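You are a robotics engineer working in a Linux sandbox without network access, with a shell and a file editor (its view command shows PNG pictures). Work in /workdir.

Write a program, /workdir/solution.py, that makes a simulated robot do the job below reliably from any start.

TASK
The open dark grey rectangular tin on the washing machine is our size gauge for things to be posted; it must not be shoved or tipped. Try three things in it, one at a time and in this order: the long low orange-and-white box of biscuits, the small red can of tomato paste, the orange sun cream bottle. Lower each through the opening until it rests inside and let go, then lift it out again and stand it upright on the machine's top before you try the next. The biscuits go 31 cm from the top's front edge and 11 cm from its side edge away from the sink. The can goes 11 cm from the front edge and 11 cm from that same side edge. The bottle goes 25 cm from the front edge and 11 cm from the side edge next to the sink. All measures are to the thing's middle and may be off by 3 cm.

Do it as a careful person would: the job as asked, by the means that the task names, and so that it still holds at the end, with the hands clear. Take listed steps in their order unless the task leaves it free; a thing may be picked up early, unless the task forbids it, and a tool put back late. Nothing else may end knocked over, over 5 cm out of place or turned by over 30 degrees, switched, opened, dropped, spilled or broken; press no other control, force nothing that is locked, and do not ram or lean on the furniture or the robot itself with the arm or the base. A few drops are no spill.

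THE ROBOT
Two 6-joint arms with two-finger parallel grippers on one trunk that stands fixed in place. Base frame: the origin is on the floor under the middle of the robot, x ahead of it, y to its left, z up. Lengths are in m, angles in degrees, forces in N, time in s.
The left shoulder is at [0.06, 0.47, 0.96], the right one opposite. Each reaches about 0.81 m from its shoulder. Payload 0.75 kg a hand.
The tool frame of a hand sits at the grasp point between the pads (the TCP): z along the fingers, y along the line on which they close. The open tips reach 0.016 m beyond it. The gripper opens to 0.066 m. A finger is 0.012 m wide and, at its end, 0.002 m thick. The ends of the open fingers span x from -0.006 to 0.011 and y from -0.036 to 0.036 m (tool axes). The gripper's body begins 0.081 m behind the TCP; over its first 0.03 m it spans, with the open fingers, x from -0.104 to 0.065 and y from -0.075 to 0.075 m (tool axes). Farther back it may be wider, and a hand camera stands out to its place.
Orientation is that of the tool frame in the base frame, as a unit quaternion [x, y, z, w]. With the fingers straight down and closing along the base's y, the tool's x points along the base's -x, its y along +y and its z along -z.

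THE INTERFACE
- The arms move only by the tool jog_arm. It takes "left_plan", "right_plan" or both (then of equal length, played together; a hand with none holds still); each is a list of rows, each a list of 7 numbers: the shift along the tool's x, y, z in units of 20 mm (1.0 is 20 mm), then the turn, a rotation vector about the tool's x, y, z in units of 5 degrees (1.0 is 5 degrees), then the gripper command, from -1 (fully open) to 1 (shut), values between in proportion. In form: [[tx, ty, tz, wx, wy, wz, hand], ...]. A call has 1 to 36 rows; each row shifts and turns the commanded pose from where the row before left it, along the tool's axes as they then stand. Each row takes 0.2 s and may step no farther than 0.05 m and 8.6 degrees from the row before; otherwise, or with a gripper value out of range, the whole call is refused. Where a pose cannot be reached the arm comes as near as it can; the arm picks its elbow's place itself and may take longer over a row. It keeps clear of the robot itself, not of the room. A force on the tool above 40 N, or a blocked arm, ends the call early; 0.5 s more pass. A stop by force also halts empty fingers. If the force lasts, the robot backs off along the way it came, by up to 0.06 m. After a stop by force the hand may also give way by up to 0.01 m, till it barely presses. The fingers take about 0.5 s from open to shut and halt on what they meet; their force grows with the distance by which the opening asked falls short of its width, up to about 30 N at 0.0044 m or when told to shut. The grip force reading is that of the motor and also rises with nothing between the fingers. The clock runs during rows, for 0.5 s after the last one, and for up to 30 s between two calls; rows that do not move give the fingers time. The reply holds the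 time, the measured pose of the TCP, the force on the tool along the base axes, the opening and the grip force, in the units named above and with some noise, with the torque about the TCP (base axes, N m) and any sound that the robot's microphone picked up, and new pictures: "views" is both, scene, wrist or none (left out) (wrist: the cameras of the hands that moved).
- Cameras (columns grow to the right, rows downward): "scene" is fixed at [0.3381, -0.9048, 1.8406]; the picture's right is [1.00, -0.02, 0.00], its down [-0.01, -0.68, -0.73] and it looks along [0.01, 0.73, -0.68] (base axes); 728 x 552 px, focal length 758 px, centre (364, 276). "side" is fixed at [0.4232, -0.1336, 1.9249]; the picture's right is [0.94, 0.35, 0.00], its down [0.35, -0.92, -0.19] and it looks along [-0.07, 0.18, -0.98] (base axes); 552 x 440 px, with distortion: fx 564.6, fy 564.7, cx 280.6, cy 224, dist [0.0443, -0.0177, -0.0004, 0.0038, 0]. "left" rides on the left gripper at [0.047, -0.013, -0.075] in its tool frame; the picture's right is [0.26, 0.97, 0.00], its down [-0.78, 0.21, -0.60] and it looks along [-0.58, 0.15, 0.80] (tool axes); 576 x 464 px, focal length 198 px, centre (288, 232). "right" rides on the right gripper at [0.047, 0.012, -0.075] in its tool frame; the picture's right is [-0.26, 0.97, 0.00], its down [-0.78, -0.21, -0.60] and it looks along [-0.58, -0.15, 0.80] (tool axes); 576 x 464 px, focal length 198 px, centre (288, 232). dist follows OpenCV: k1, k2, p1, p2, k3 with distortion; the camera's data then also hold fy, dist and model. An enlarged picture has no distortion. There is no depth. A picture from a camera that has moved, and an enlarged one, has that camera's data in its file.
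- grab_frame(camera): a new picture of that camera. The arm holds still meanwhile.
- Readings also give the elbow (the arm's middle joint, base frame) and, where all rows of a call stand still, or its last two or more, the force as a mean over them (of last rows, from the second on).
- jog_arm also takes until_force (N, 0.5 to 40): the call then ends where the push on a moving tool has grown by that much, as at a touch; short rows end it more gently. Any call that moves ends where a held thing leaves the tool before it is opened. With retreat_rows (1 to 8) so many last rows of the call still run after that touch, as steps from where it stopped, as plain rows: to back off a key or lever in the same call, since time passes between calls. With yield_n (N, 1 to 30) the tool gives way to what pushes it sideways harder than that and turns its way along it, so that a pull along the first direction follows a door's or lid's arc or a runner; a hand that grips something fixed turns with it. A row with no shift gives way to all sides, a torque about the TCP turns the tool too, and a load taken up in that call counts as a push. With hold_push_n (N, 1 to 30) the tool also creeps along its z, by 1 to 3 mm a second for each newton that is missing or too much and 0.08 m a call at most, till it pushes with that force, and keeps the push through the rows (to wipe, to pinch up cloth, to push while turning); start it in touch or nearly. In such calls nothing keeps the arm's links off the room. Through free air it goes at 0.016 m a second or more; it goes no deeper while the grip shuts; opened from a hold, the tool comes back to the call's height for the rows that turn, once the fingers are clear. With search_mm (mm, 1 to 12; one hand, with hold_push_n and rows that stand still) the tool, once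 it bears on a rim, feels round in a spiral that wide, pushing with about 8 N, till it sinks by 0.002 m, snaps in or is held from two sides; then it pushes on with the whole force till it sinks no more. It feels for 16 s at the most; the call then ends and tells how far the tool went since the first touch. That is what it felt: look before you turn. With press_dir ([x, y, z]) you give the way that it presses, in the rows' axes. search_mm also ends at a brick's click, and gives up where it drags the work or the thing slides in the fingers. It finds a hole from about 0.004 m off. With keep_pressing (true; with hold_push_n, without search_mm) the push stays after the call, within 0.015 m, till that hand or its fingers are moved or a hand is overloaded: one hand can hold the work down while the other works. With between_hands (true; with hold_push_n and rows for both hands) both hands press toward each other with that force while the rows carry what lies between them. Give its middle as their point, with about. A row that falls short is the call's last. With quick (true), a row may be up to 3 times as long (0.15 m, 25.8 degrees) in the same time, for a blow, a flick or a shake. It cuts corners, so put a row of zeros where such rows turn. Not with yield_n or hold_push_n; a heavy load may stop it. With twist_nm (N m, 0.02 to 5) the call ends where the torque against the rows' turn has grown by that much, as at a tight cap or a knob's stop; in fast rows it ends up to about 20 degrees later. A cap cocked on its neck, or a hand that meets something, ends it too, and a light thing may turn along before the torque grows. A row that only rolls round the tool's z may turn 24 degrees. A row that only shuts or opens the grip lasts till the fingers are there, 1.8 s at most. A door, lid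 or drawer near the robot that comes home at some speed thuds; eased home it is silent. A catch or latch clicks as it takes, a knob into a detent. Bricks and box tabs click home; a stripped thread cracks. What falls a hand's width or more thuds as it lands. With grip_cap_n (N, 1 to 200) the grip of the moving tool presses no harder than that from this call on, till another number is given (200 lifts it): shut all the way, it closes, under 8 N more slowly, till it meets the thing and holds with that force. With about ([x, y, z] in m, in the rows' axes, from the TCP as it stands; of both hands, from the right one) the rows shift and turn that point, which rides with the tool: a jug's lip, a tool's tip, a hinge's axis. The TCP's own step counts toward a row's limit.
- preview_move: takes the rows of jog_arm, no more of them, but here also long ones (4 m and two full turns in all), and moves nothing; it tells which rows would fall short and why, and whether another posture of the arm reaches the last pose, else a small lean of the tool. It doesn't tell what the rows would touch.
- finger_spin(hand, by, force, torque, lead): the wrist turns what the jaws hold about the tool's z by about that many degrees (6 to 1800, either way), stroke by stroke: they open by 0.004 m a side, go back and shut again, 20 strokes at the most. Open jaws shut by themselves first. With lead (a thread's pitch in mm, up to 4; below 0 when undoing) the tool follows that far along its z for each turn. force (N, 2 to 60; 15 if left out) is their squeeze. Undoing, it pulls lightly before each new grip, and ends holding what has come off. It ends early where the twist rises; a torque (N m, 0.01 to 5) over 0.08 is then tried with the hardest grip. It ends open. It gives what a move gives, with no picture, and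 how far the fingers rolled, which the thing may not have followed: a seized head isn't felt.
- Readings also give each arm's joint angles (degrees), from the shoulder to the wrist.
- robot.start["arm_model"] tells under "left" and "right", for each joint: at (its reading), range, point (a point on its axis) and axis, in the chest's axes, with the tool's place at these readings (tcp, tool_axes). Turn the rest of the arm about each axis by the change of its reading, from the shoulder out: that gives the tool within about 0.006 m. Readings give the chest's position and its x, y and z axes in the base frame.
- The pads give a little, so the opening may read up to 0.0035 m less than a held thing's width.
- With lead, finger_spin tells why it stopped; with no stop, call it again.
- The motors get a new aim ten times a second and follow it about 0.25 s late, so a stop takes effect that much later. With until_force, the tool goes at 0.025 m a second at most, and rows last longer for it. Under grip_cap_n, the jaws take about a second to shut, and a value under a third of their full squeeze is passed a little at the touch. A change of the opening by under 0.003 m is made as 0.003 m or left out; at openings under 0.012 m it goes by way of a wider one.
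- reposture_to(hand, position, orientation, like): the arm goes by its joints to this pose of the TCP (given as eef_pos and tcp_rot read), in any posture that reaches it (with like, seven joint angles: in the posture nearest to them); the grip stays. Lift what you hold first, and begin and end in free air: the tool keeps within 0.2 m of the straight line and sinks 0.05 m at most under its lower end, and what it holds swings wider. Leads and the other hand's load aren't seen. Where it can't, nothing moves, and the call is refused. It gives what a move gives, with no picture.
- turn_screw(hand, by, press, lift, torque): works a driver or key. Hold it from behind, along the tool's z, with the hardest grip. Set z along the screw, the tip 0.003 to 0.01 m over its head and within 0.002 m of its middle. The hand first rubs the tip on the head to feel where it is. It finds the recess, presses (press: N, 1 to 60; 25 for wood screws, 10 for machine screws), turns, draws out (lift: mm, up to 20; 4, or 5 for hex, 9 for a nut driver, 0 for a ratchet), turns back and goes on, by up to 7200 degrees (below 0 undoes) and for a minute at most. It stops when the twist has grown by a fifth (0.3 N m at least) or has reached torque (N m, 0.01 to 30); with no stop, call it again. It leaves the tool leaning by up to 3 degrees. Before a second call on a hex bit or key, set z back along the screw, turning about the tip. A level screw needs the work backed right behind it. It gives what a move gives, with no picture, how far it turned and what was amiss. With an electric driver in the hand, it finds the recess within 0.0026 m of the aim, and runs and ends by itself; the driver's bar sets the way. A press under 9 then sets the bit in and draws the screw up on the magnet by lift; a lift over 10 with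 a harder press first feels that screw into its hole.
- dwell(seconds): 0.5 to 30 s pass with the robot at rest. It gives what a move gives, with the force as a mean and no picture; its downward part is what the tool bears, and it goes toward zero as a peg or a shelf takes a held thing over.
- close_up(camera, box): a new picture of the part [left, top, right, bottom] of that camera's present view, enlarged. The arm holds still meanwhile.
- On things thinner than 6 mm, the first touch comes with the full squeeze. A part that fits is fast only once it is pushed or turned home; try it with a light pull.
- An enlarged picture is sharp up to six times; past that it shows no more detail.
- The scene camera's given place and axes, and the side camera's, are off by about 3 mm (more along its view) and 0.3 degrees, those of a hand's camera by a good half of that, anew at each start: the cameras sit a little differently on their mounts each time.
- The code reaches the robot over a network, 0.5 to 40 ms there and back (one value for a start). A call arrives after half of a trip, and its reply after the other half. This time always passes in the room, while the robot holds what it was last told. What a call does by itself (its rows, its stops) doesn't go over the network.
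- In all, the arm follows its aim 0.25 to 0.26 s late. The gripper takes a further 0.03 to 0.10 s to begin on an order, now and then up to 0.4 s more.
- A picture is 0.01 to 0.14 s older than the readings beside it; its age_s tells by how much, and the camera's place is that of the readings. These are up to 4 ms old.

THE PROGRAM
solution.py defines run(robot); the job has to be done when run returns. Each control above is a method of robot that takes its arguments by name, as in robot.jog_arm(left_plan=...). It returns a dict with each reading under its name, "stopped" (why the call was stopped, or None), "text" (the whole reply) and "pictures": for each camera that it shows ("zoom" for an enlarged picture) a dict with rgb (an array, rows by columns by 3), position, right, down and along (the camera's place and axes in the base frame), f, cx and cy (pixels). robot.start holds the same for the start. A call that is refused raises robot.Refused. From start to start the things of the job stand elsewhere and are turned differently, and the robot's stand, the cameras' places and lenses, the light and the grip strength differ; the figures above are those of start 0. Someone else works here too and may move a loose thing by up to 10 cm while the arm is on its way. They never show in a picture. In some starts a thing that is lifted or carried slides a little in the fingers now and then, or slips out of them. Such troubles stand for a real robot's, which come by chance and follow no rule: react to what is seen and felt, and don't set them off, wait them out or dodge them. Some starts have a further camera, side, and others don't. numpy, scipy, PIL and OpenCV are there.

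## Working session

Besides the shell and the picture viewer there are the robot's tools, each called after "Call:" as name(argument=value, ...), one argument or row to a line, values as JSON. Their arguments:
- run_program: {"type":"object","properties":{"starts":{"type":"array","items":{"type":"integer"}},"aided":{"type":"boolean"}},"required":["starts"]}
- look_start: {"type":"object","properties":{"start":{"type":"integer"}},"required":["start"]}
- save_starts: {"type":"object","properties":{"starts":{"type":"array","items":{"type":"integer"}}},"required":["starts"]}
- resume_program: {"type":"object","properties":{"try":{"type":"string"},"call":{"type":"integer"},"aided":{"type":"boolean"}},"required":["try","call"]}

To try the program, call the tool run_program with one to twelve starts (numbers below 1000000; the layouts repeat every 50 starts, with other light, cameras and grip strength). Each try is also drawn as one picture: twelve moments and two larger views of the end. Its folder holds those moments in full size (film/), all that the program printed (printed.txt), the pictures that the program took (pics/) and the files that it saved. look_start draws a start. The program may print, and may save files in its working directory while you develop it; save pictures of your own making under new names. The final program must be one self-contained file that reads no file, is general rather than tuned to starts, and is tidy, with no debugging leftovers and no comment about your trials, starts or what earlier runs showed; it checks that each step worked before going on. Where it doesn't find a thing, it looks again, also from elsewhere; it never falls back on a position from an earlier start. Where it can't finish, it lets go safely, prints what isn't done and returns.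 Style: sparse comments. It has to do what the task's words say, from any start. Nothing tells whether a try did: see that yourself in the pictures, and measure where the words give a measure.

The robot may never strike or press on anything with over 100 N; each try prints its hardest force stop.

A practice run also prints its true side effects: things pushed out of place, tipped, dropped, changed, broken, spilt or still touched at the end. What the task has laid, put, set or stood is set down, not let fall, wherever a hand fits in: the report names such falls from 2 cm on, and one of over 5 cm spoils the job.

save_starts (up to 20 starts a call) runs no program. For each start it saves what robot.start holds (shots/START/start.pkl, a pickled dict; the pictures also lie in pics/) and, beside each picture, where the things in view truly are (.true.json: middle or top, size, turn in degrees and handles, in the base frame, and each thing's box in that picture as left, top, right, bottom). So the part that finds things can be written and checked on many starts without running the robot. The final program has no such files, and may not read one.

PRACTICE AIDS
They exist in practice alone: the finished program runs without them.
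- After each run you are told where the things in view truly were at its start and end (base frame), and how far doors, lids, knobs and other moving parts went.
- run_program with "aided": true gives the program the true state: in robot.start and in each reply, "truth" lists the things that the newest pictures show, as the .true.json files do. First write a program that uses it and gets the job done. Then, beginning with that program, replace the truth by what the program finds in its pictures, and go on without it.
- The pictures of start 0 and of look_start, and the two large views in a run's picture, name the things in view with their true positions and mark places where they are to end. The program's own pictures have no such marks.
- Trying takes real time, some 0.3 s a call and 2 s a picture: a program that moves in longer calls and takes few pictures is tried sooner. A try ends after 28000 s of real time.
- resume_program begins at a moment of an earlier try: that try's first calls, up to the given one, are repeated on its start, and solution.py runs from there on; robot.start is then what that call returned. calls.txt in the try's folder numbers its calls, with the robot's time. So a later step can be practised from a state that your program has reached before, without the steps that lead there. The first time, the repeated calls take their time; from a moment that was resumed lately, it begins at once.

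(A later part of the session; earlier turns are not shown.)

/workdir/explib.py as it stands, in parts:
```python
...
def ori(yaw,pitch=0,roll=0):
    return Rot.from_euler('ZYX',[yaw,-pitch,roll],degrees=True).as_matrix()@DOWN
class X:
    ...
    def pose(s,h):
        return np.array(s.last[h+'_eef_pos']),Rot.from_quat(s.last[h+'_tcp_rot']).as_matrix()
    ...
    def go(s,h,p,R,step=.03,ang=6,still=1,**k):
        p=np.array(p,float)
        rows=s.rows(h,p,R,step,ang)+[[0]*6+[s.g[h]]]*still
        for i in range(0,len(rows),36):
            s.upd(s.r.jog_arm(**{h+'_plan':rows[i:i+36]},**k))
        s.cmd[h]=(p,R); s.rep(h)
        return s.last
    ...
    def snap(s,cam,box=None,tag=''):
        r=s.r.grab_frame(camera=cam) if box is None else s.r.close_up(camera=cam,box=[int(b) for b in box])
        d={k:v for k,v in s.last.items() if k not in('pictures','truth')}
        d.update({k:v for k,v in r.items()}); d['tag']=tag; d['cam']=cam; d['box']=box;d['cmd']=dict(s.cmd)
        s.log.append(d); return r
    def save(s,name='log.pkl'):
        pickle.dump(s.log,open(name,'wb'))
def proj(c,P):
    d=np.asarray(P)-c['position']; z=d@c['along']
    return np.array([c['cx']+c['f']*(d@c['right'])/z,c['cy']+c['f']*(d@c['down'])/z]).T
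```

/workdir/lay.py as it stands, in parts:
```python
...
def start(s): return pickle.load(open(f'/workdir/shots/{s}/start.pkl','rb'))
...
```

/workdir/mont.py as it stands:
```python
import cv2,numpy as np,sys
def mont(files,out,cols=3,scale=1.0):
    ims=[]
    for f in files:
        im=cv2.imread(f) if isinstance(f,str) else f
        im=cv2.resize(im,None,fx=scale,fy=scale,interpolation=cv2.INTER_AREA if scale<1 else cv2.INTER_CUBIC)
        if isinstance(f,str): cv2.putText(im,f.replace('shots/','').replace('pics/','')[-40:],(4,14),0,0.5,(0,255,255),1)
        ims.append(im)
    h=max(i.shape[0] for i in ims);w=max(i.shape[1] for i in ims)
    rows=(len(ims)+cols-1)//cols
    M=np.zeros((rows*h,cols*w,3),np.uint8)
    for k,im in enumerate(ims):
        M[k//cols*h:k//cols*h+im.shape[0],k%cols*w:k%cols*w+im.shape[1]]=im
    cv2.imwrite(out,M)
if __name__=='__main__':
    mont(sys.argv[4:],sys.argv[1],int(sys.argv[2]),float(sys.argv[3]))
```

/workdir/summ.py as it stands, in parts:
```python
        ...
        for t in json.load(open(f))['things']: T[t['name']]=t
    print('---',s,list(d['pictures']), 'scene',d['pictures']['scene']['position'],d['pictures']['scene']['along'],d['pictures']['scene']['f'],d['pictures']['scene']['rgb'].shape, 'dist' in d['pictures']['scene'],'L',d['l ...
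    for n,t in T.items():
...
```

View /workdir/v/a.png

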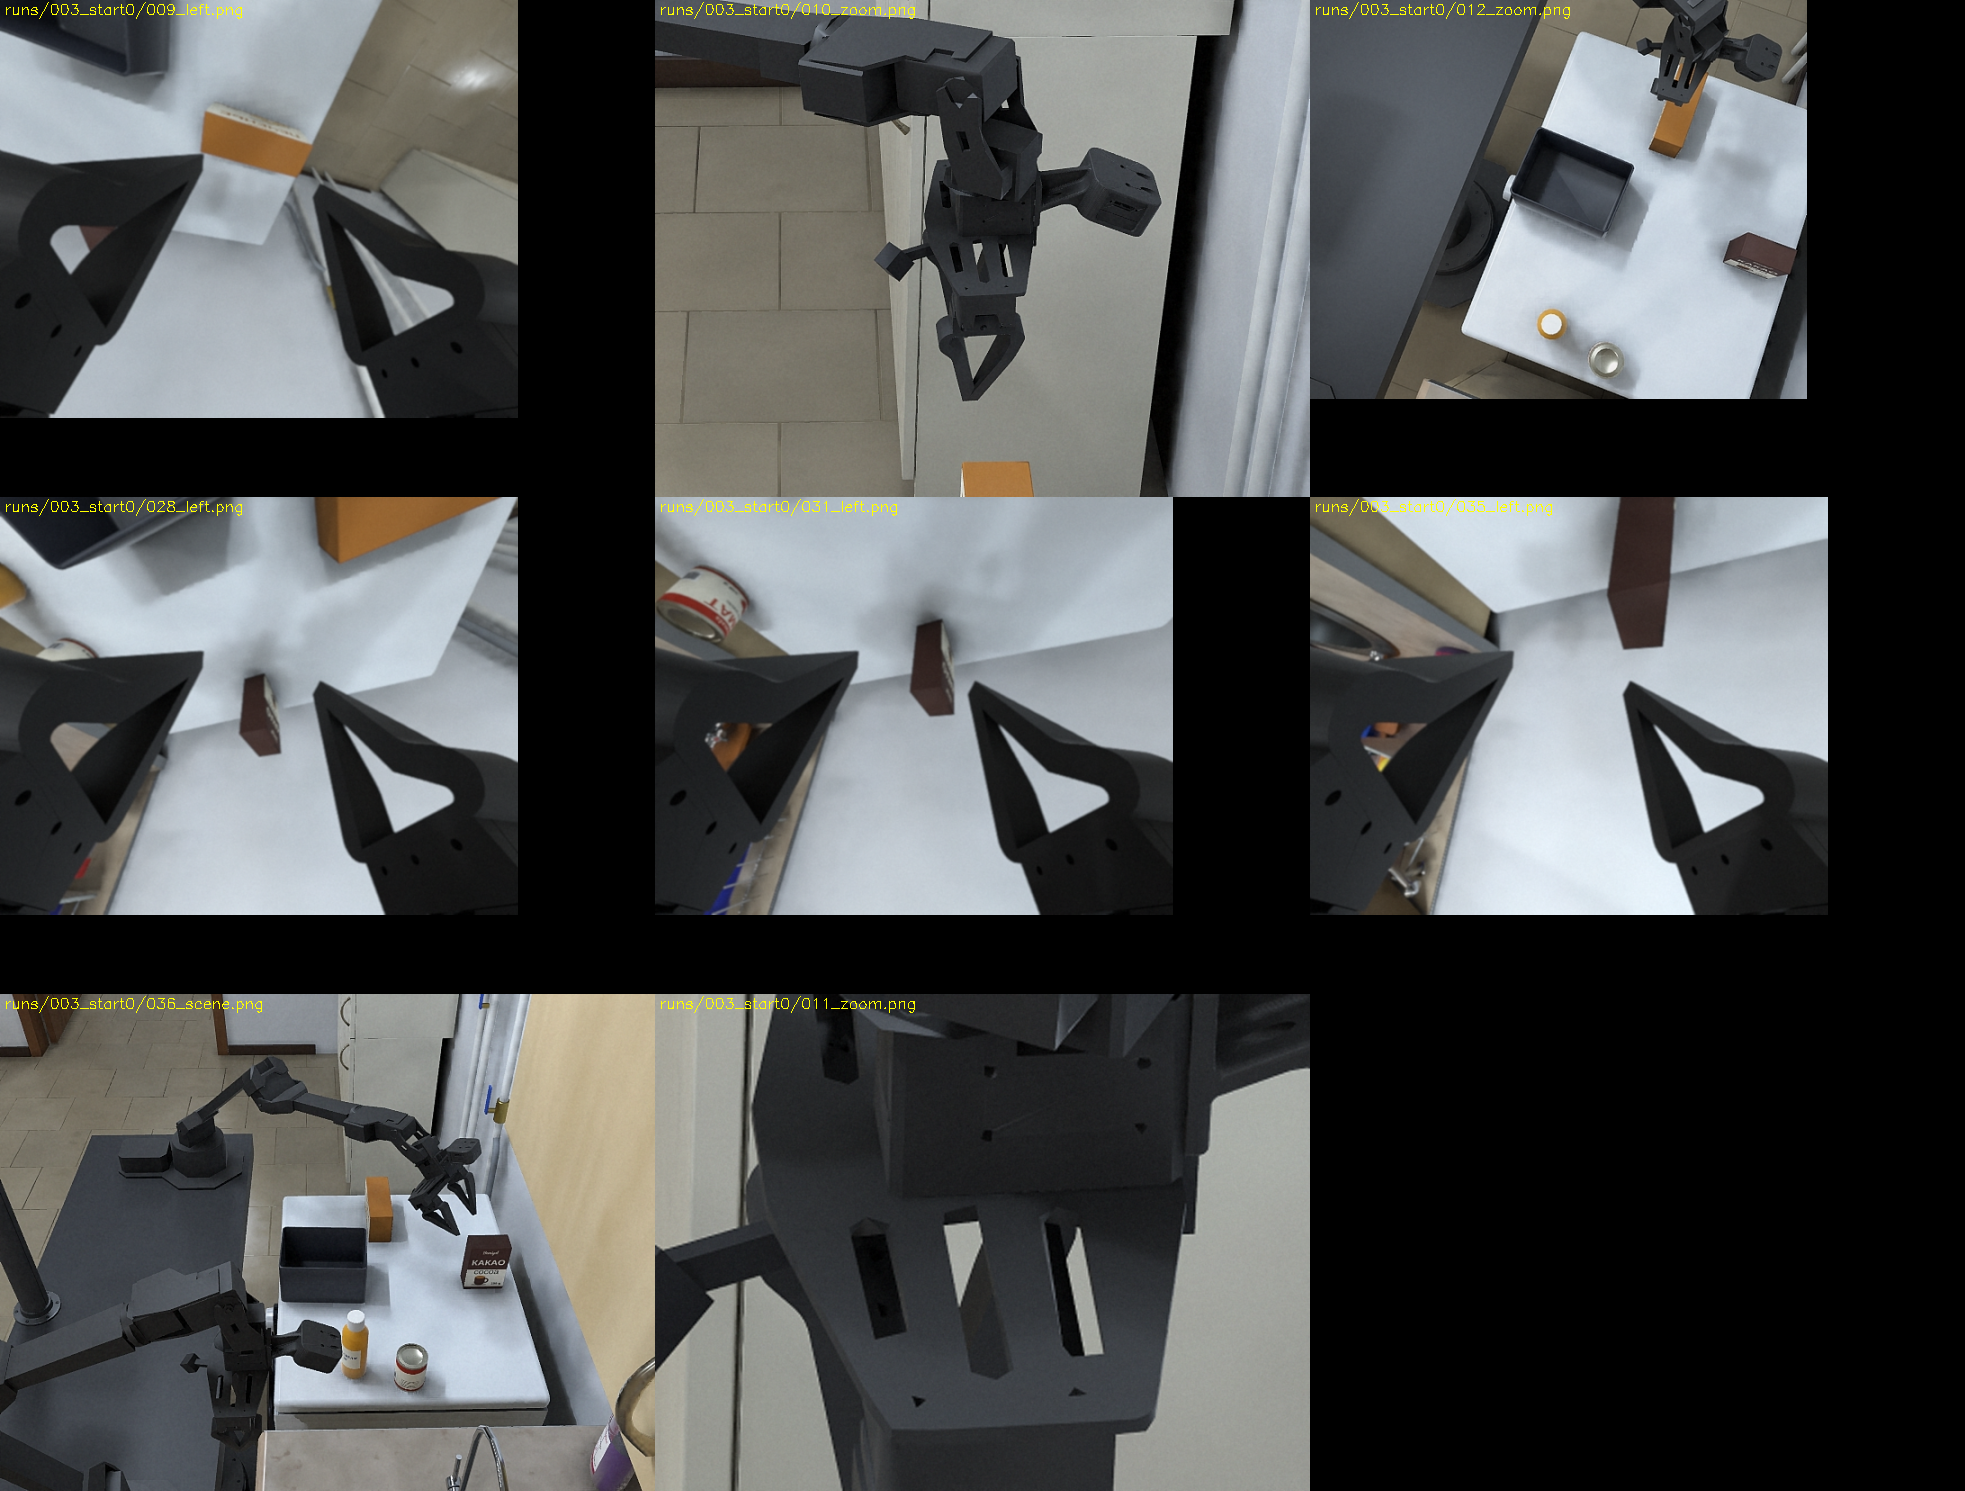

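```bash
cd /workdir; cat > exp2.py <<'E'
def settle(x,h,p,R):
    p=np.array(p,float); x.go(h,p,R)
    for i in range(2):
        pm,Rm=x.pose(h); pc,Rc=x.cmd[h]
        x.go(h,pc+(p-pm),R@Rm.T@Rc)
def run(robot):
    x=X(robot); h='left'
    x.go('right',[.2,-.5,1.15],ori(0))
    sd=robot.start['pictures']['side']
    c=np.array([.45,.10,1.09])
    v=c-sd['position'];v/=np.linalg.norm(v)
    z=np.array([.72,-.69,0]);z-=v*(z@v);z/=np.linalg.norm(z)
    for k,(xa) in enumerate((v,np.cross(v,z),np.cross(z,v))):
        R=np.c_[xa,np.cross(z,xa),z]
        x.g[h]=-1.
        if k==0: x.go(h,[.45,.15,1.2],ori(-40,45))
        settle(x,h,c+z*.06,R)
        u,w=proj(sd,c)
        x.snap('side',[u-85,w-68,u+85,w+68],'geo')
        if k==0:
            for g in (-.5,0,1):
                x.g[h]=g; x.go(h,*x.cmd[h],still=4); x.snap('side',[u-85,w-68,u+85,w+68],'geo'); x.snap('left',tag='fing')
    x.g[h]=-1
    x.go(h,[.4,.2,1.15],ori(-30))
    for p,yaw,pit,roll in (([.33,.1,1.1],-50,0,0),([.33,.1,1.02],-50,0,0),([.33,.08,1.0],0,0,0),([.36,.08,1.0],-90,0,0),([.36,.08,1.0],-90,20,0),([.36,.08,1.0],-50,30,0),([.40,.26,1.0],-90,0,0),([.45,.26,1.0],-90,0,15),([.45,.26,1.0],0,0,0),([.45,.26,1.0],80,0,0),([.47,.1,1.0],-40,0,0),([.47,.0,1.05],-48,20,0)):
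        x.go(h,p,ori(yaw,pit,roll)); x.snap(h,tag='w')
    x.go(h,[.2,.5,1.15],ori(0)); h='right'
    for p,yaw,pit,roll in (([.3,-.2,1.1],45,0,0),([.35,-.17,1.05],45,0,0),([.45,-.17,1.03],35,0,0),([.5,-.17,.96],35,0,0),([.5,-.17,1.03],35,0,0),([.33,.05,1.05],60,25,0),([.35,.08,1.0],60,25,0),([.35,.08,1.0],60,40,0)):
        x.go(h,p,ori(yaw,pit,roll)); x.snap(h,tag='w')
    x.snap('scene',[280,180,630,480],'f')
    x.save()
E
cat explib.py exp2.py > solution.py
```

```text
(no output)
```

Call:
run_program(
  starts=[0],
  aided=true,
)

```text
start 0: the program ran to its end; ended at 84 s after 66 calls; force stops 0; side effects: none; picture: runs/004_start0/film.png
truly, at the start (base frame, m): box of biscuits middle [0.48, 0.264, 0.857], turned -90.0 degrees; dark box top [0.355, 0.076, 0.824], turned 178.0 degrees; washer top top [0.504, 0.074, 0.82], turned 180.0 degrees; tin middle [0.505, -0.171, 0.855], turned 127.0 degrees; sun cream bottle middle [0.406, -0.148, 0.895], turned -48.0 degrees; biscuit tin middle [0.355, 0.076, 0.87], turned 178.0 degrees; washing machine soap drawer middle [0.323, 0.252, 0.714], slid to 0.0 (shut 0.0, open 0.15); washing machine no-spin key middle [0.258, -0.094, 0.695], slid to -0.0 (shut 0.0, open 0.003); washing machine start key middle [0.258, -0.13, 0.695], slid to -0.0 (shut 0.0, open 0.003); washing machine cold wash key middle [0.258, -0.058, 0.695], slid to -0.0 (shut 0.0, open 0.003); washing machine programme dial middle [0.248, 0.059, 0.724], turned to 0.0 degrees (shut 0.0, open 315.0); washing machine power key middle [0.258, -0.166, 0.695], slid to -0.0 (shut 0.0, open 0.003); box of cocoa middle [0.68, 0.07, 0.877], turned 180.0 degrees; drinking water tap lever middle [0.535, -0.42, 0.926],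 turned to 0.0 degrees (shut 0.0, open 80.0)
truly, at the end (base frame, m): box of biscuits middle [0.48, 0.264, 0.857], turned -90.0 degrees; dark box top [0.354, 0.077, 0.824], turned 178.0 degrees; washer top top [0.504, 0.074, 0.82], turned 180.0 degrees; tin middle [0.505, -0.171, 0.855], turned 127.0 degrees; sun cream bottle middle [0.406, -0.148, 0.895], turned -48.0 degrees; biscuit tin middle [0.354, 0.077, 0.87], turned 178.0 degrees; washing machine programme dial middle [0.248, 0.059, 0.724], turned to 0.0 degrees (shut 0.0, open 315.0); box of cocoa middle [0.68, 0.07, 0.877], turned 180.0 degrees
truly, parts that move: washing machine soap drawer slides from 0 (shut) to 150 (open) mm: 0 at the start, 0 to 0 on the way, 0 at the end; washing machine no-spin key slides from 0 (shut) to 3 (open) mm: -0 at the start, -0 to -0 on the way, -0 at the end; washing machine start key slides from 0 (shut) to 3 (open) mm: -0 at the start, -0 to -0 on the way, -0 at the end; washing machine cold wash key slides from 0 (shut) to 3 (open) mm: -0 at the start, -0 to -0 on the way, -0 at the end; washing machine programme dial turns from 0 (shut) to 315 (open) degrees: 0 at the start, 0 to 0 on the way, 0 at the end; washing machine power key slides from 0 (shut) to 3 (open) mm: -0 at the start, -0 to -0 on the way, -0 at the end; drinking water tap lever turns from 0 (shut) to 80 (open) degrees: 0 at the start, 0 to 0 on the way, 0 at the end
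rr mm [-195.1 -167.2  263.1] rot [ 111.61 -128.79  -43.43] F [-2.1, 12.6, 0.9] w 0.066 0.0 None [77.1, 2.8, 0.0, 121.4, -163.2, 99.8, -62.5]
left t 50.9 cmd [0.45 0.26 1.  ] err mm [-255.5 -215.9  246.1] rot [ 111.82 -128.94  -43.6 ] F [-4.1, 9.3, -3.1] w 0.066 0.1 None [76.7, 2.8, 0.0, 120.8, -170.5, 85.6, -62.8]
left t 54.9 cmd [0.45 0.26 1.  ] err mm [-255.  -215.9  249.2] rot [ 112.46 -129.06  -43.25] F [-1.6, 12.0, 3.1] w 0.066 0.0 None [80.0, 11.8, 0.0, 112.3, -162.4, 100.5, 24.6]
left t 58.5 cmd [0.45 0.26 1.  ] err mm [-255.5 -216.3  249.1] rot [ 112.56 -128.66  -43.2 ] F [-1.6, 6.2, 2.5] w 0.066 0.0 None [80.2, 11.9, 0.0, 112.1, -162.2, 100.5, 104.2]
left t 63.2 cmd [0.47 0.1  1.  ] err mm [-134.9  -87.   180. ] rot [ 111.3  -129.12  -43.21] F [-8.0, 14.4, 2.2] w 0.066 0.0 None [62.8, 30.9, 0.0, 96.5, -169.4, 100.3, 0.0]
left t 64.8 cmd [0.47 0.   1.05] err mm [-61.8  19.6  50. ] rot [ 111.82 -128.78  -41.53] F [0.8, -1.9, 4.3] w 0.066 0.1 None [55.0, 33.1, 0.0, 102.4, -172.3, 88.6, -0.8]
left t 69.4 cmd [0.2  0.5  1.15] err mm [-208.9 -170.6  120.2] rot [ 115.83 -127.75  -43.41] F [9.4, 1.9, -1.8] w 0.066 0.0 None [151.2, -30.3, 0.0, 151.3, -146.4, 125.4, -36.8]
right t 72.3 cmd [ 0.3 -0.2  1.1] err mm [-2.5 -5.9  0.9] rot [ 0.15 -0.06 -0.33] F [-9.8, -12.4, -10.2] w 0.066 0.1 None [48.0, -0.5, 0.0, 82.8, 0.1, 97.5, 3.3]
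right t 73.7 cmd [ 0.35 -0.17  1.05] err mm [-4.5 -3.7  3.6] rot [0.23 0.34 0.03] F [-11.2, -11.6, -7.0] w 0.066 0.0 None [45.9, 10.2, 0.0, 78.1, 0.4, 91.7, 0.9]
right t 75.3 cmd [ 0.45 -0.17  1.03] err mm [-0.4 -2.3  2.2] rot [0.29 0.21 0.28] F [-19.9, -15.0, -10.6] w 0.066 0.0 None [37.2, 27.7, 0.0, 55.7, 0.4, 96.6, 1.9]
right t 76.6 cmd [ 0.5  -0.17  0.96] err mm [-4.4 -1.8  2. ] rot [ 0.16  0.65 -0.09] F [-21.3, -14.0, -4.2] w 0.066 0.0 None [34.2, 37.4, 0.0, 52.7, 0.5, 90.4, -0.7]
right t 78.0 cmd [ 0.5  -0.17  1.03] err mm [-0.9 -0.6  1.3] rot [ 0.37  0.36 -0.2 ] F [-27.3, -18.9, -14.0] w 0.066 0.3 None [34.1, 42.1, 0.0, 30.8, 0.5, 107.3, -0.6]
right t 80.8 cmd [0.33 0.05 1.05] err mm [ 3.  -3.4 -6. ] rot [-1.32  0.68 -0.24] F [-5.8, -11.8, -6.6] w 0.066 0.1 None [62.5, 31.6, 0.0, 50.2, -1.0, 74.8, 2.7]
right t 82.2 cmd [0.35 0.08 1.  ] err mm [-0.2 -2.9  3.9] rot [-0.18  0.1  -0.15] F [-14.1, -26.0, -8.1] w 0.066 0.1 None [62.4, 39.6, 0.0, 44.2, -1.2, 71.5, 2.7]
right t 83.5 cmd [0.35 0.08 1.  ] err mm [  2.2  -0.3 -17.7] rot [-1.87  1.05  0.01] F [13.5, 23.9, 2.1] w 0.066 0.0 None [62.5, 30.6, 0.0, 68.6, -2.4, 43.0, 3.7]
```

```bash
cd /workdir; cut -c1-220 runs/004_start0/printed.txt | head -24; ls runs/004_start0/pics | grep png | head -30; cat runs/004_start0/calls.txt | head -8
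```

```text
right t 3.6 cmd [ 0.2  -0.5   1.15] err mm [-0.5 -5.  -1.6] rot [ 1.15  0.8  -0.11] F [4.6, 0.5, -3.2] w 0.066 0.0 None [-15.4, -36.5, 0.0, 104.7, 1.0, 113.0, -14.9]
left t 6.5 cmd [0.45 0.15 1.2 ] err mm [-4.   3.7  0.7] rot [0.12 0.18 0.14] F [-12.6, 9.1, -11.0] w 0.066 0.1 None [39.2, 2.1, 0.0, 71.5, 0.5, 61.7, -0.7]
left t 8.2 cmd [0.4942 0.0606 1.0804] err mm [-11.9  28.6  38.1] rot [3.52 8.62 2.46] F [-0.1, -2.1, 5.3] w 0.066 0.1 None [43.1, 5.4, 0.0, 98.5, -36.7, 5.2, 27.7]
left t 9.0 cmd [0.5061 0.032  1.0423] err mm [-23.2  55.4  74.2] rot [ 6.96 16.6   4.69] F [-1.4, -2.3, 3.5] w 0.066 0.1 None [43.2, 5.8, 0.0, 98.8, -45.6, 4.1, 36.2]
left t 9.7 cmd [0.5175 0.0052 1.0062] err mm [-34.8  80.7 108.9] rot [10.15 24.44  6.72] F [-0.8, -2.5, 2.3] w 0.066 0.1 None [43.3, 6.0, 0.0, 99.0, -52.0, 3.7, 42.7]
left t 11.5 cmd [0.5175 0.0052 1.0062] err mm [-35.9  80.  107.8] rot [10.24 24.11  6.34] F [-1.5, -1.1, 3.1] w 0.0501 0.0 None [43.3, 6.1, 0.0, 99.3, -54.8, 3.1, 45.3]
left t 13.1 cmd [0.5175 0.0052 1.0062] err mm [-35.6  80.3 107.2] rot [10.35 24.33  6.34] F [0.1, 0.3, 1.2] w 0.033 0.0 None [43.3, 6.1, 0.0, 99.3, -54.7, 3.2, 45.3]
left t 14.9 cmd [0.5175 0.0052 1.0062] err mm [-35.4  80.4 107.1] rot [10.16 24.19  6.59] F [-1.4, 1.7, 2.0] w 0.0 22.9 None [43.3, 6.1, 0.0, 99.4, -58.0, 3.2, 48.6]
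left t 19.1 cmd [0.4942 0.0606 1.0804] err mm [ -7.8  61.3 115.3] rot [10.99 24.59  6.25] F [-13.9, 10.3, -11.1] w 0.066 0.1 None [39.6, 6.5, 0.0, 72.1, -1.3, 46.5, 86.6]
left t 21.3 cmd [ 0.502  -0.0007  0.9651] err mm [-39.   91.2 143.1] rot [14.12 32.26  8.52] F [6.6, -5.9, -0.2] w 0.066 0.0 None [45.0, 3.3, 0.0, 104.0, -91.0, 4.7, 172.3]
left t 22.1 cmd [ 0.5333 -0.0306  0.9373] err mm [-71.  120.6 171. ] rot [17.46 39.58 10.76] F [4.4, -2.8, 0.3] w 0.066 0.0 None [45.1, 3.3, 0.0, 104.1, -94.1, 4.7, 175.2]
left t 23.2 cmd [0.4942 0.0606 1.0804] err mm [-31.6  29.8  26.4] rot [-127.61  115.46   40.76] F [1.9, -4.1, -0.3] w 0.066 0.1 None [43.8, 3.3, 0.0, 104.1, -85.9, 1.4, 160.5]
left t 29.9 cmd [0.5258 0.0308 1.054 ] err mm [-28.1  27.4  66.6] rot [-127.62  115.39   40.  ] F [-13.3, 8.3, -3.1] w 0.066 0.1 None [44.0, 11.5, 0.0, 96.2, -165.0, 9.2, 62.5]
left t 31.1 cmd [0.5224 0.0332 1.0138] err mm [-13.1  16.7 144. ] rot [-127.44  115.13   40.04] F [-13.0, 7.3, 0.4] w 0.066 0.0 None [43.8, 12.4, 0.0, 88.0, -134.9, 3.0, 32.0]
left t 34.9 cmd [0.4  0.2  1.15] err mm [-80.3 -24.7 -20.4] rot [ 126.6  -118.26  -45.4 ] F [0.2, -4.3, 6.6] w 0.066 0.0 None [51.0, 19.9, 0.0, 132.8, -174.3, 123.6, 9.4]
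left t 35.7 cmd [0.33 0.1  1.1 ] err mm [ 2.3 83.3 28.4] rot [ 104.54 -131.48  -44.08] F [-8.0, 6.3, 0.8] w 0.066 0.0 None [48.9, 19.9, 0.0, 132.7, -174.3, 122.8, 8.5]
left t 37.1 cmd [0.33 0.1  1.02] err mm [ 37.6  53.  165.5] rot [ 103.54 -130.23  -46.23] F [-2.9, -0.2, -10.3] w 0.066 0.0 None [48.3, 14.5, 0.0, 122.5, -174.4, 105.5, 7.8]
left t 39.6 cmd [0.33 0.08 1.  ] err mm [ 53.1  66.5 207.9] rot [ 103.95 -130.37  -43.51] F [-10.7, 8.0, 1.2] w 0.066 0.1 None [47.4, 14.8, 0.0, 116.9, -174.4, 101.9, 58.1]
left t 43.4 cmd [0.36 0.08 1.  ] err mm [ 19.5  40.8 201.4] rot [ 103.81 -131.82  -43.86] F [-8.2, 9.7, 1.7] w 0.066 0.0 None [49.8, 18.1, 0.0, 113.3, -174.4, 101.7, -33.8]
left t 45.0 cmd [0.36 0.08 1.  ] err mm [ 22.9  31.6 190.3] rot [ 104.02 -132.71  -45.53] F [8.5, -11.9, -5.8] w 0.066 0.0 None [56.0, 9.4, 0.0, 119.1, -160.2, 83.0, -39.0]
left t 47.0 cmd [0.36 0.08 1.  ] err mm [ 20.7  32.2 191.5] rot [ 111.63 -127.9   -44.7 ] F [8.4, -12.2, -4.8] w 0.066 0.1 None [50.1, 0.3, 0.0, 124.1, -174.9, 64.9, -0.6]
left t 49.5 cmd [0.4  0.26 1.  ] err mm [-195.1 -167.2  263.1] rot [ 111.61 -128.79  -43.43] F [-2.1, 12.6, 0.9] w 0.066 0.0 None [77.1, 2.8, 0.0, 121.4, -163.2, 99.8, -62.5]
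left t 50.9 cmd [0.45 0.26 1.  ] err mm [-255.5 -215.9  246.1] rot [ 111.82 -128.94  -43.6 ] F [-4.1, 9.3, -3.1] w 0.066 0.1 None [76.7, 2.8, 0.0, 120.8, -170.5, 85.6, -62.8]
left t 54.9 cmd [0.45 0.26 1.  ] err mm [-255.  -215.9  249.2] rot [ 112.46 -129.06  -43.25] F [-1.6, 12.0, 3.1] w 0.066 0.0 None [80.0, 11.8, 0.0, 112.3, -162.4, 100.5, 24.6]
000_left.png
000_right.png
000_scene.png
000_side.png
007_zoom.png
009_zoom.png
011_left.png
013_zoom.png
014_left.png
016_zoom.png
017_left.png
022_zoom.png
027_zoom.png
031_left.png
033_left.png
035_left.png
038_left.png
040_left.png
042_left.png
045_left.png
047_left.png
050_left.png
052_left.png
055_left.png
057_left.png
061_right.png
063_right.png
066_right.png
068_right.png
070_right.png
1 3.6 s jog_arm
2 6.5 s jog_arm
3 8.2 s jog_arm
4 9.0 s jog_arm
5 9.7 s jog_arm
6 9.8 s close_up
7 11.5 s jog_arm
8 11.5 s close_up
```

```bash
cd /workdir; P=runs/004_start0/pics; python3 mont.py v/a.png 3 1 $P/007_zoom.png $P/016_zoom.png $P/022_zoom.png $P/061_right.png $P/063_right.png $P/066_right.png $P/068_right.png $P/070_right.png $P/072_right.png; ls $P | tail
```

```text
070_right.json
070_right.png
073_right.json
073_right.png
075_right.json
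075_right.png
077_right.json
077_right.png
078_zoom.json
078_zoom.png[ WARN:0@0.113] global loadsave.cpp:275 findDecoder imread_('runs/004_start0/pics/072_right.png'): can't open/read file: check file path/integrity
Traceback (most recent call last):
  File "/workdir/mont.py", line 16, in <module>
    mont(sys.argv[4:],sys.argv[1],int(sys.argv[2]),float(sys.argv[3]))
    ~~~~^^^^^^^^^^^^^^^^^^^^^^^^^^^^^^^^^^^^^^^^^^^^^^^^^^^^^^^^^^^^^^
  File "/workdir/mont.py", line 6, in mont
    im=cv2.resize(im,None,fx=scale,fy=scale,interpolation=cv2.INTER_AREA if scale<1 else cv2.INTER_CUBIC)
cv2.error: OpenCV(4.12.0) /io/opencv/modules/imgproc/src/resize.cpp:4208: error: (-215:Assertion failed) !ssize.empty() in function 'resize'
```

View /workdir/v/a.png

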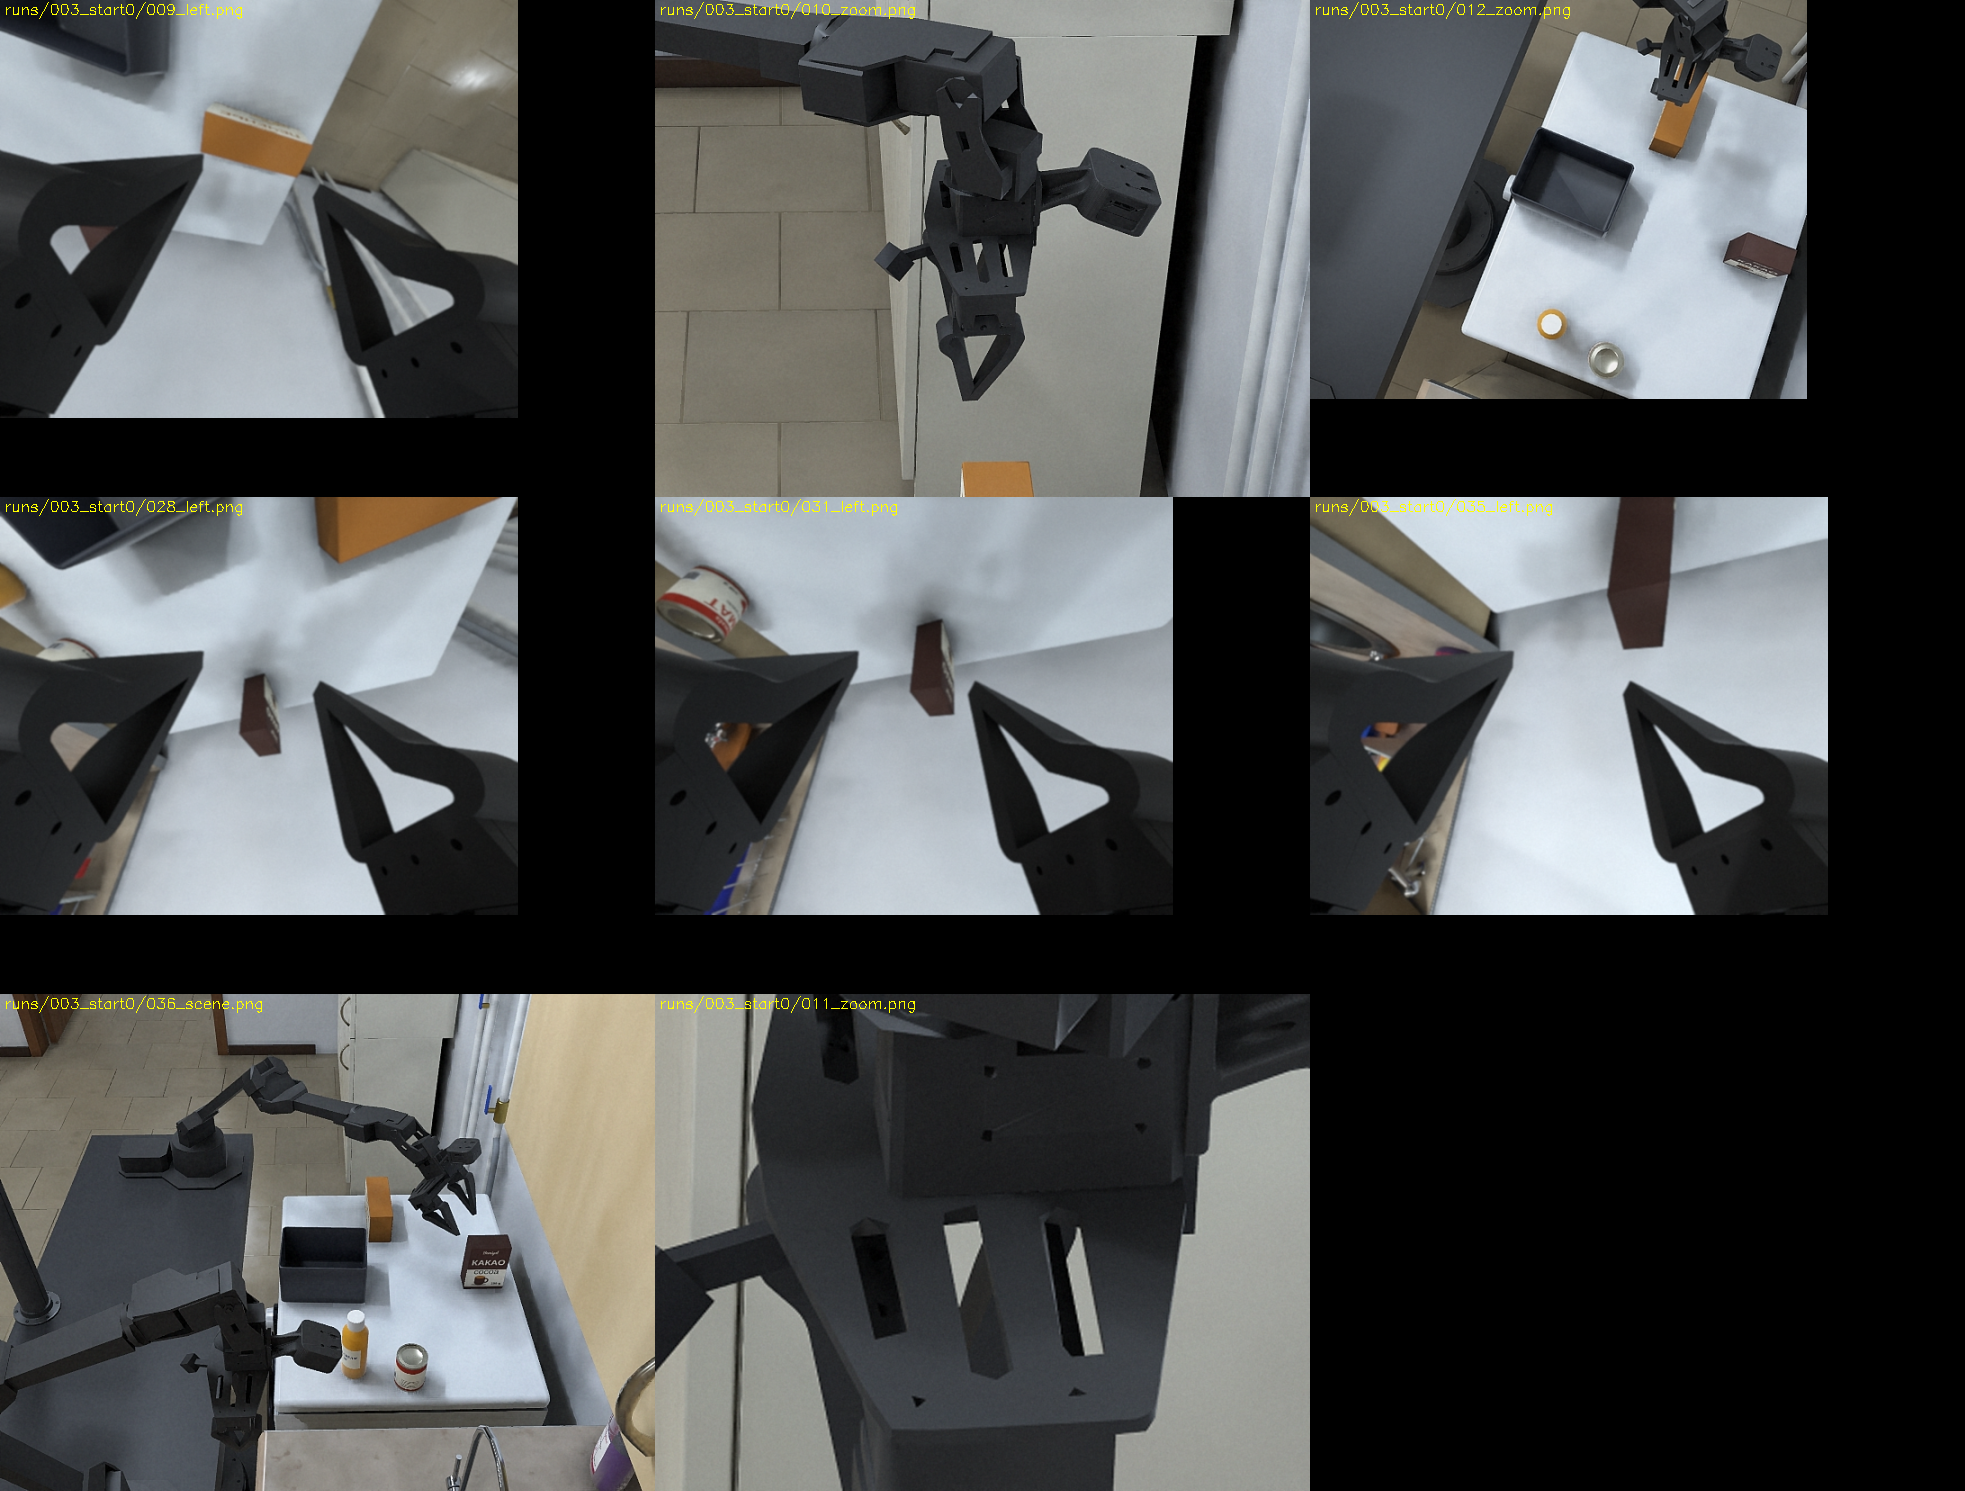

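```bash
cd /workdir; cat > exp2.py <<'E'
def settle(x,h,p,R):
    p=np.array(p,float); x.go(h,p,R)
def run(robot):
    x=X(robot); h='left'
    x.go('right',[.2,-.5,1.15],ori(0))
    sd=robot.start['pictures']['scene']
    c=np.array([.5,.15,1.1])
    v=c-sd['position'];v/=np.linalg.norm(v)
    z=np.array([0,0,-1.]);z-=v*(z@v);z/=np.linalg.norm(z)
    for k,(xa) in enumerate((np.cross(z,v) if np.cross(z,v)[0]<0 else np.cross(v,z),v)):
        R=np.c_[xa,np.cross(z,xa),z]
        x.g[h]=-1.
        settle(x,h,c+z*.06,R)
        u,w=proj(sd,c)
        x.snap('scene',[u-85,w-68,u+85,w+68],'geo')
        if k==1:
            for g in (-.5,0,1):
                x.g[h]=g; x.go(h,*x.cmd[h],still=4); x.snap('scene',[u-85,w-68,u+85,w+68],'geo'); x.snap('left',tag='fing')
    x.g[h]=-1
    x.go(h,[.4,.2,1.15],ori(-30))
    for p,yaw,pit,roll in (([.33,.1,1.1],-50,0,0),([.33,.1,1.02],-50,0,0),([.33,.08,1.0],0,0,0),([.36,.08,1.0],-90,0,0),([.36,.08,1.02],-90,20,0),([.36,.08,1.02],-50,30,0),([.40,.26,1.0],-90,0,0),([.45,.26,1.0],-90,0,15),([.45,.26,1.0],0,0,0),([.45,.26,1.0],80,0,0),([.47,.1,1.0],-40,0,0),([.47,.0,1.05],-48,20,0)):
        x.go(h,p,ori(yaw,pit,roll)); x.snap(h,tag='w')
    x.go(h,[.2,.5,1.15],ori(0))
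    for n,b in (('bottle',[365,340,425,440]),('can',[425,380,490,450]),('box',[380,195,465,285]),('tin',[295,250,425,350]),('top',[280,180,630,480])): x.snap('scene',b,n)
    for n,b in (('tin',[225,155,355,265]),('can',[245,310,345,390]),('top',[180,70,540,440])): x.snap('side',b,n)
    x.save()
E
cat explib.py exp2.py > solution.py
```

```text
(no output)
```

Call:
run_program(
  starts=[0],
  aided=true,
)

```text
start 0: the program ran to its end; ended at 54 s after 48 calls; force stops 0; side effects: none; picture: runs/005_start0/film.png
truly, at the start (base frame, m): box of biscuits middle [0.48, 0.264, 0.857], turned -90.0 degrees; dark box top [0.355, 0.076, 0.824], turned 178.0 degrees; washer top top [0.504, 0.074, 0.82], turned 180.0 degrees; tin middle [0.505, -0.171, 0.855], turned 127.0 degrees; sun cream bottle middle [0.406, -0.148, 0.895], turned -48.0 degrees; biscuit tin middle [0.355, 0.076, 0.87], turned 178.0 degrees; washing machine soap drawer middle [0.323, 0.252, 0.714], slid to 0.0 (shut 0.0, open 0.15); washing machine no-spin key middle [0.258, -0.094, 0.695], slid to -0.0 (shut 0.0, open 0.003); washing machine start key middle [0.258, -0.13, 0.695], slid to -0.0 (shut 0.0, open 0.003); washing machine cold wash key middle [0.258, -0.058, 0.695], slid to -0.0 (shut 0.0, open 0.003); washing machine programme dial middle [0.248, 0.059, 0.724], turned to 0.0 degrees (shut 0.0, open 315.0); washing machine power key middle [0.258, -0.166, 0.695], slid to -0.0 (shut 0.0, open 0.003); box of cocoa middle [0.68, 0.07, 0.877], turned 180.0 degrees; drinking water tap lever middle [0.535, -0.42, 0.926], turned to 0.0 degrees (shut 0.0, open 80.0)
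truly, at the end (base frame, m): box of biscuits middle [0.48, 0.264, 0.857], turned -90.0 degrees; dark box top [0.355, 0.076, 0.824], turned 178.0 degrees; washer top top [0.504, 0.074, 0.82], turned 180.0 degrees; tin middle [0.505, -0.171, 0.855], turned 127.0 degrees; sun cream bottle middle [0.406, -0.148, 0.895], turned -48.0 degrees; drinking water tap lever middle [0.535, -0.42, 0.926], turned to 0.0 degrees (shut 0.0, open 80.0)
truly, parts that move: washing machine soap drawer slides from 0 (shut) to 150 (open) mm: 0 at the start, 0 to 0 on the way, 0 at the end; washing machine no-spin key slides from 0 (shut) to 3 (open) mm: -0 at the start, -0 to -0 on the way, -0 at the end; washing machine start key slides from 0 (shut) to 3 (open) mm: -0 at the start, -0 to -0 on the way, -0 at the end; washing machine cold wash key slides from 0 (shut) to 3 (open) mm: -0 at the start, -0 to -0 on the way, -0 at the end; washing machine programme dial turns from 0 (shut) to 315 (open) degrees: 0 at the start, 0 to 0 on the way, 0 at the end; washing machine power key slides from 0 (shut) to 3 (open) mm: -0 at the start, -0 to -0 on the way, -0 at the end; drinking water tap lever turns from 0 (shut) to 80 (open) degrees: 0 at the start, 0 to 0 on the way, 0 at the end
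8 -0.04 -0.02] F [-21.2, 10.8, -8.4] w 0.033 0.1 None [28.0, 33.2, 0.0, 49.3, 32.4, 85.6, -69.9]
left t 15.3 cmd [0.4948 0.1162 1.0507] err mm [-0.1  1.2  0.4] rot [ 0.1  -0.05 -0.1 ] F [7.7, -3.1, 5.9] w 0.0 23.8 None [28.0, 33.3, 0.0, 49.6, 32.5, 85.2, -70.1]
left t 18.7 cmd [0.4  0.2  1.15] err mm [ 0.4  1.5 -1.2] rot [0.17 0.19 0.09] F [-1.7, 2.5, -1.1] w 0.066 0.0 None [38.3, 21.2, 0.0, 43.0, 0.0, 116.0, 8.4]
left t 20.5 cmd [0.33 0.1  1.1 ] err mm [1.3 1.3 3.3] rot [-0.3  -0.37  0.46] F [-0.8, 1.8, 3.5] w 0.066 0.0 None [53.7, 22.4, 0.0, 50.4, -0.2, 106.7, 4.1]
left t 21.9 cmd [0.33 0.1  1.02] err mm [  2.   -1.2 -12.7] rot [1.36 0.75 0.2 ] F [13.1, -19.1, 4.4] w 0.066 0.0 None [53.9, 21.5, 0.0, 70.5, -0.2, 89.5, 4.0]
left t 24.4 cmd [0.33 0.08 1.  ] err mm [-0.9  3.7  1.5] rot [ 0.46 -0.11  0.11] F [-9.7, 15.0, -4.0] w 0.066 0.2 None [55.3, 23.0, 0.0, 69.2, -0.3, 88.1, 55.3]
left t 28.2 cmd [0.36 0.08 1.  ] err mm [-0.4  1.   1.6] rot [ 0.   -0.16  0.4 ] F [-14.1, 18.3, -7.1] w 0.066 0.0 None [52.5, 27.4, 0.0, 62.2, -0.2, 90.4, -37.2]
left t 29.9 cmd [0.36 0.08 1.02] err mm [ -0.6  -0.7 -11.8] rot [1.28 0.71 0.29] F [9.1, -10.2, -1.1] w 0.066 0.1 None [47.3, 17.3, 0.0, 78.6, 13.7, 71.0, -45.4]
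left t 32.0 cmd [0.36 0.08 1.02] err mm [  0.9  -1.  -10.7] rot [1.35 0.65 0.19] F [12.5, -14.5, 2.6] w 0.066 0.0 None [53.2, 8.8, 0.0, 93.2, -2.6, 49.6, 4.5]
left t 34.6 cmd [0.4  0.26 1.  ] err mm [-0.9 -0.1  2. ] rot [-0.65 -0.    0.32] F [-13.8, 7.2, -6.3] w 0.066 0.1 None [31.5, 8.2, 0.0, 90.8, 0.4, 80.7, -58.2]
left t 36.0 cmd [0.45 0.26 1.  ] err mm [-1.4 -0.3  0.7] rot [-0.27  0.14  0.21] F [6.5, -3.2, 5.5] w 0.066 0.0 None [31.8, 8.2, 0.0, 92.2, -8.3, 66.9, -55.6]
left t 40.0 cmd [0.45 0.26 1.  ] err mm [-1.9 -0.4  1.7] rot [-0.23 -0.11 -0.23] F [-10.8, 5.6, -3.1] w 0.066 0.0 None [28.4, 16.5, 0.0, 79.2, 0.1, 84.2, 28.2]
left t 43.6 cmd [0.45 0.26 1.  ] err mm [-1.5  0.1  2.2] rot [-0.31  0.19 -0.14] F [-13.2, 6.8, -5.3] w 0.066 0.1 None [28.3, 16.6, 0.0, 78.8, 0.3, 84.5, 108.0]
left t 48.4 cmd [0.47 0.1  1.  ] err mm [1.1 1.3 1. ] rot [0.19 0.18 0.74] F [-18.2, 17.5, -7.6] w 0.066 0.1 None [41.9, 49.9, 0.0, 21.9, 0.0, 108.4, 2.5]
left t 49.4 cmd [0.47 0.   1.05] err mm [  0.2  79.  -37.1] rot [10.79 11.03  6.43] F [-8.9, 8.3, -1.6] w 0.066 0.1 None [43.6, 52.1, 0.0, 15.5, 0.0, 107.9, 2.0]
left t 53.4 cmd [0.2  0.5  1.15] err mm [ 48.3 -77.1  48.6] rot [ 7.35  7.69 -4.48] F [8.0, -2.4, 3.4] w 0.066 0.0 None [19.0, -19.4, 0.0, 83.2, -5.9, 125.5, 11.4]
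```

```bash
cd /workdir; cat > geo.py <<'E'
import pickle,cv2,numpy as np
from explib import *
from mont import mont
L=pickle.load(open('runs/005_start0/log.pkl','rb'))
ims=[]
for k,d in enumerate([d for d in L if d['tag']=='geo'][:3]):
    c=d['pictures']['zoom']; p=np.array(d['left_eef_pos']);R=Rot.from_quat(d['left_tcp_rot']).as_matrix()
    # rectify into tool plane; 4 px per mm
    a=np.arange(-110,90,.25)/1000; z=np.arange(-140,30,.25)/1000
    A,Z=np.meshgrid(a,z); ax=R[:,0] if k==0 else R[:,1]
    if k: A=A+.01
    P=p+A[...,None]*ax+Z[...,None]*R[:,2]
    uv=proj(c,P.reshape(-1,3)).reshape(*A.shape,2).astype(np.float32)-.5
    im=cv2.remap(c['rgb'][...,::-1].copy(),uv[...,0],uv[...,1],cv2.INTER_CUBIC)
    im=(255*(im/255.)**.6).astype(np.uint8)
    for t in range(-110,100,10):
        i=int((t/1000-A[0,0])*4000); cv2.line(im,(i,0),(i,im.shape[0]),(0,0,255) if t==0 else (90,160,90),1); cv2.putText(im,str(t),(i-10,im.shape[0]-3),0,.35,(255,0,0))
    for t in range(-140,30,10):
        i=int((t/1000-z[0])*4000); cv2.line(im,(0,i),(im.shape[1],i),(0,0,255) if t==0 else (90,160,90),1); cv2.putText(im,str(t),(0,i),0,.35,(255,0,0))
    ims.append(im); print(d['left_grip_width'])
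mont(ims[:2],'v/a.png',2,1)
mont([d['pictures']['zoom']['rgb'][...,::-1].copy() for d in L if d['tag'] in('bottle','can','box','tin','top')],'v/b.png',3,.85)
E
python3 geo.py
```

```text
0.066
0.066
0.0501
```

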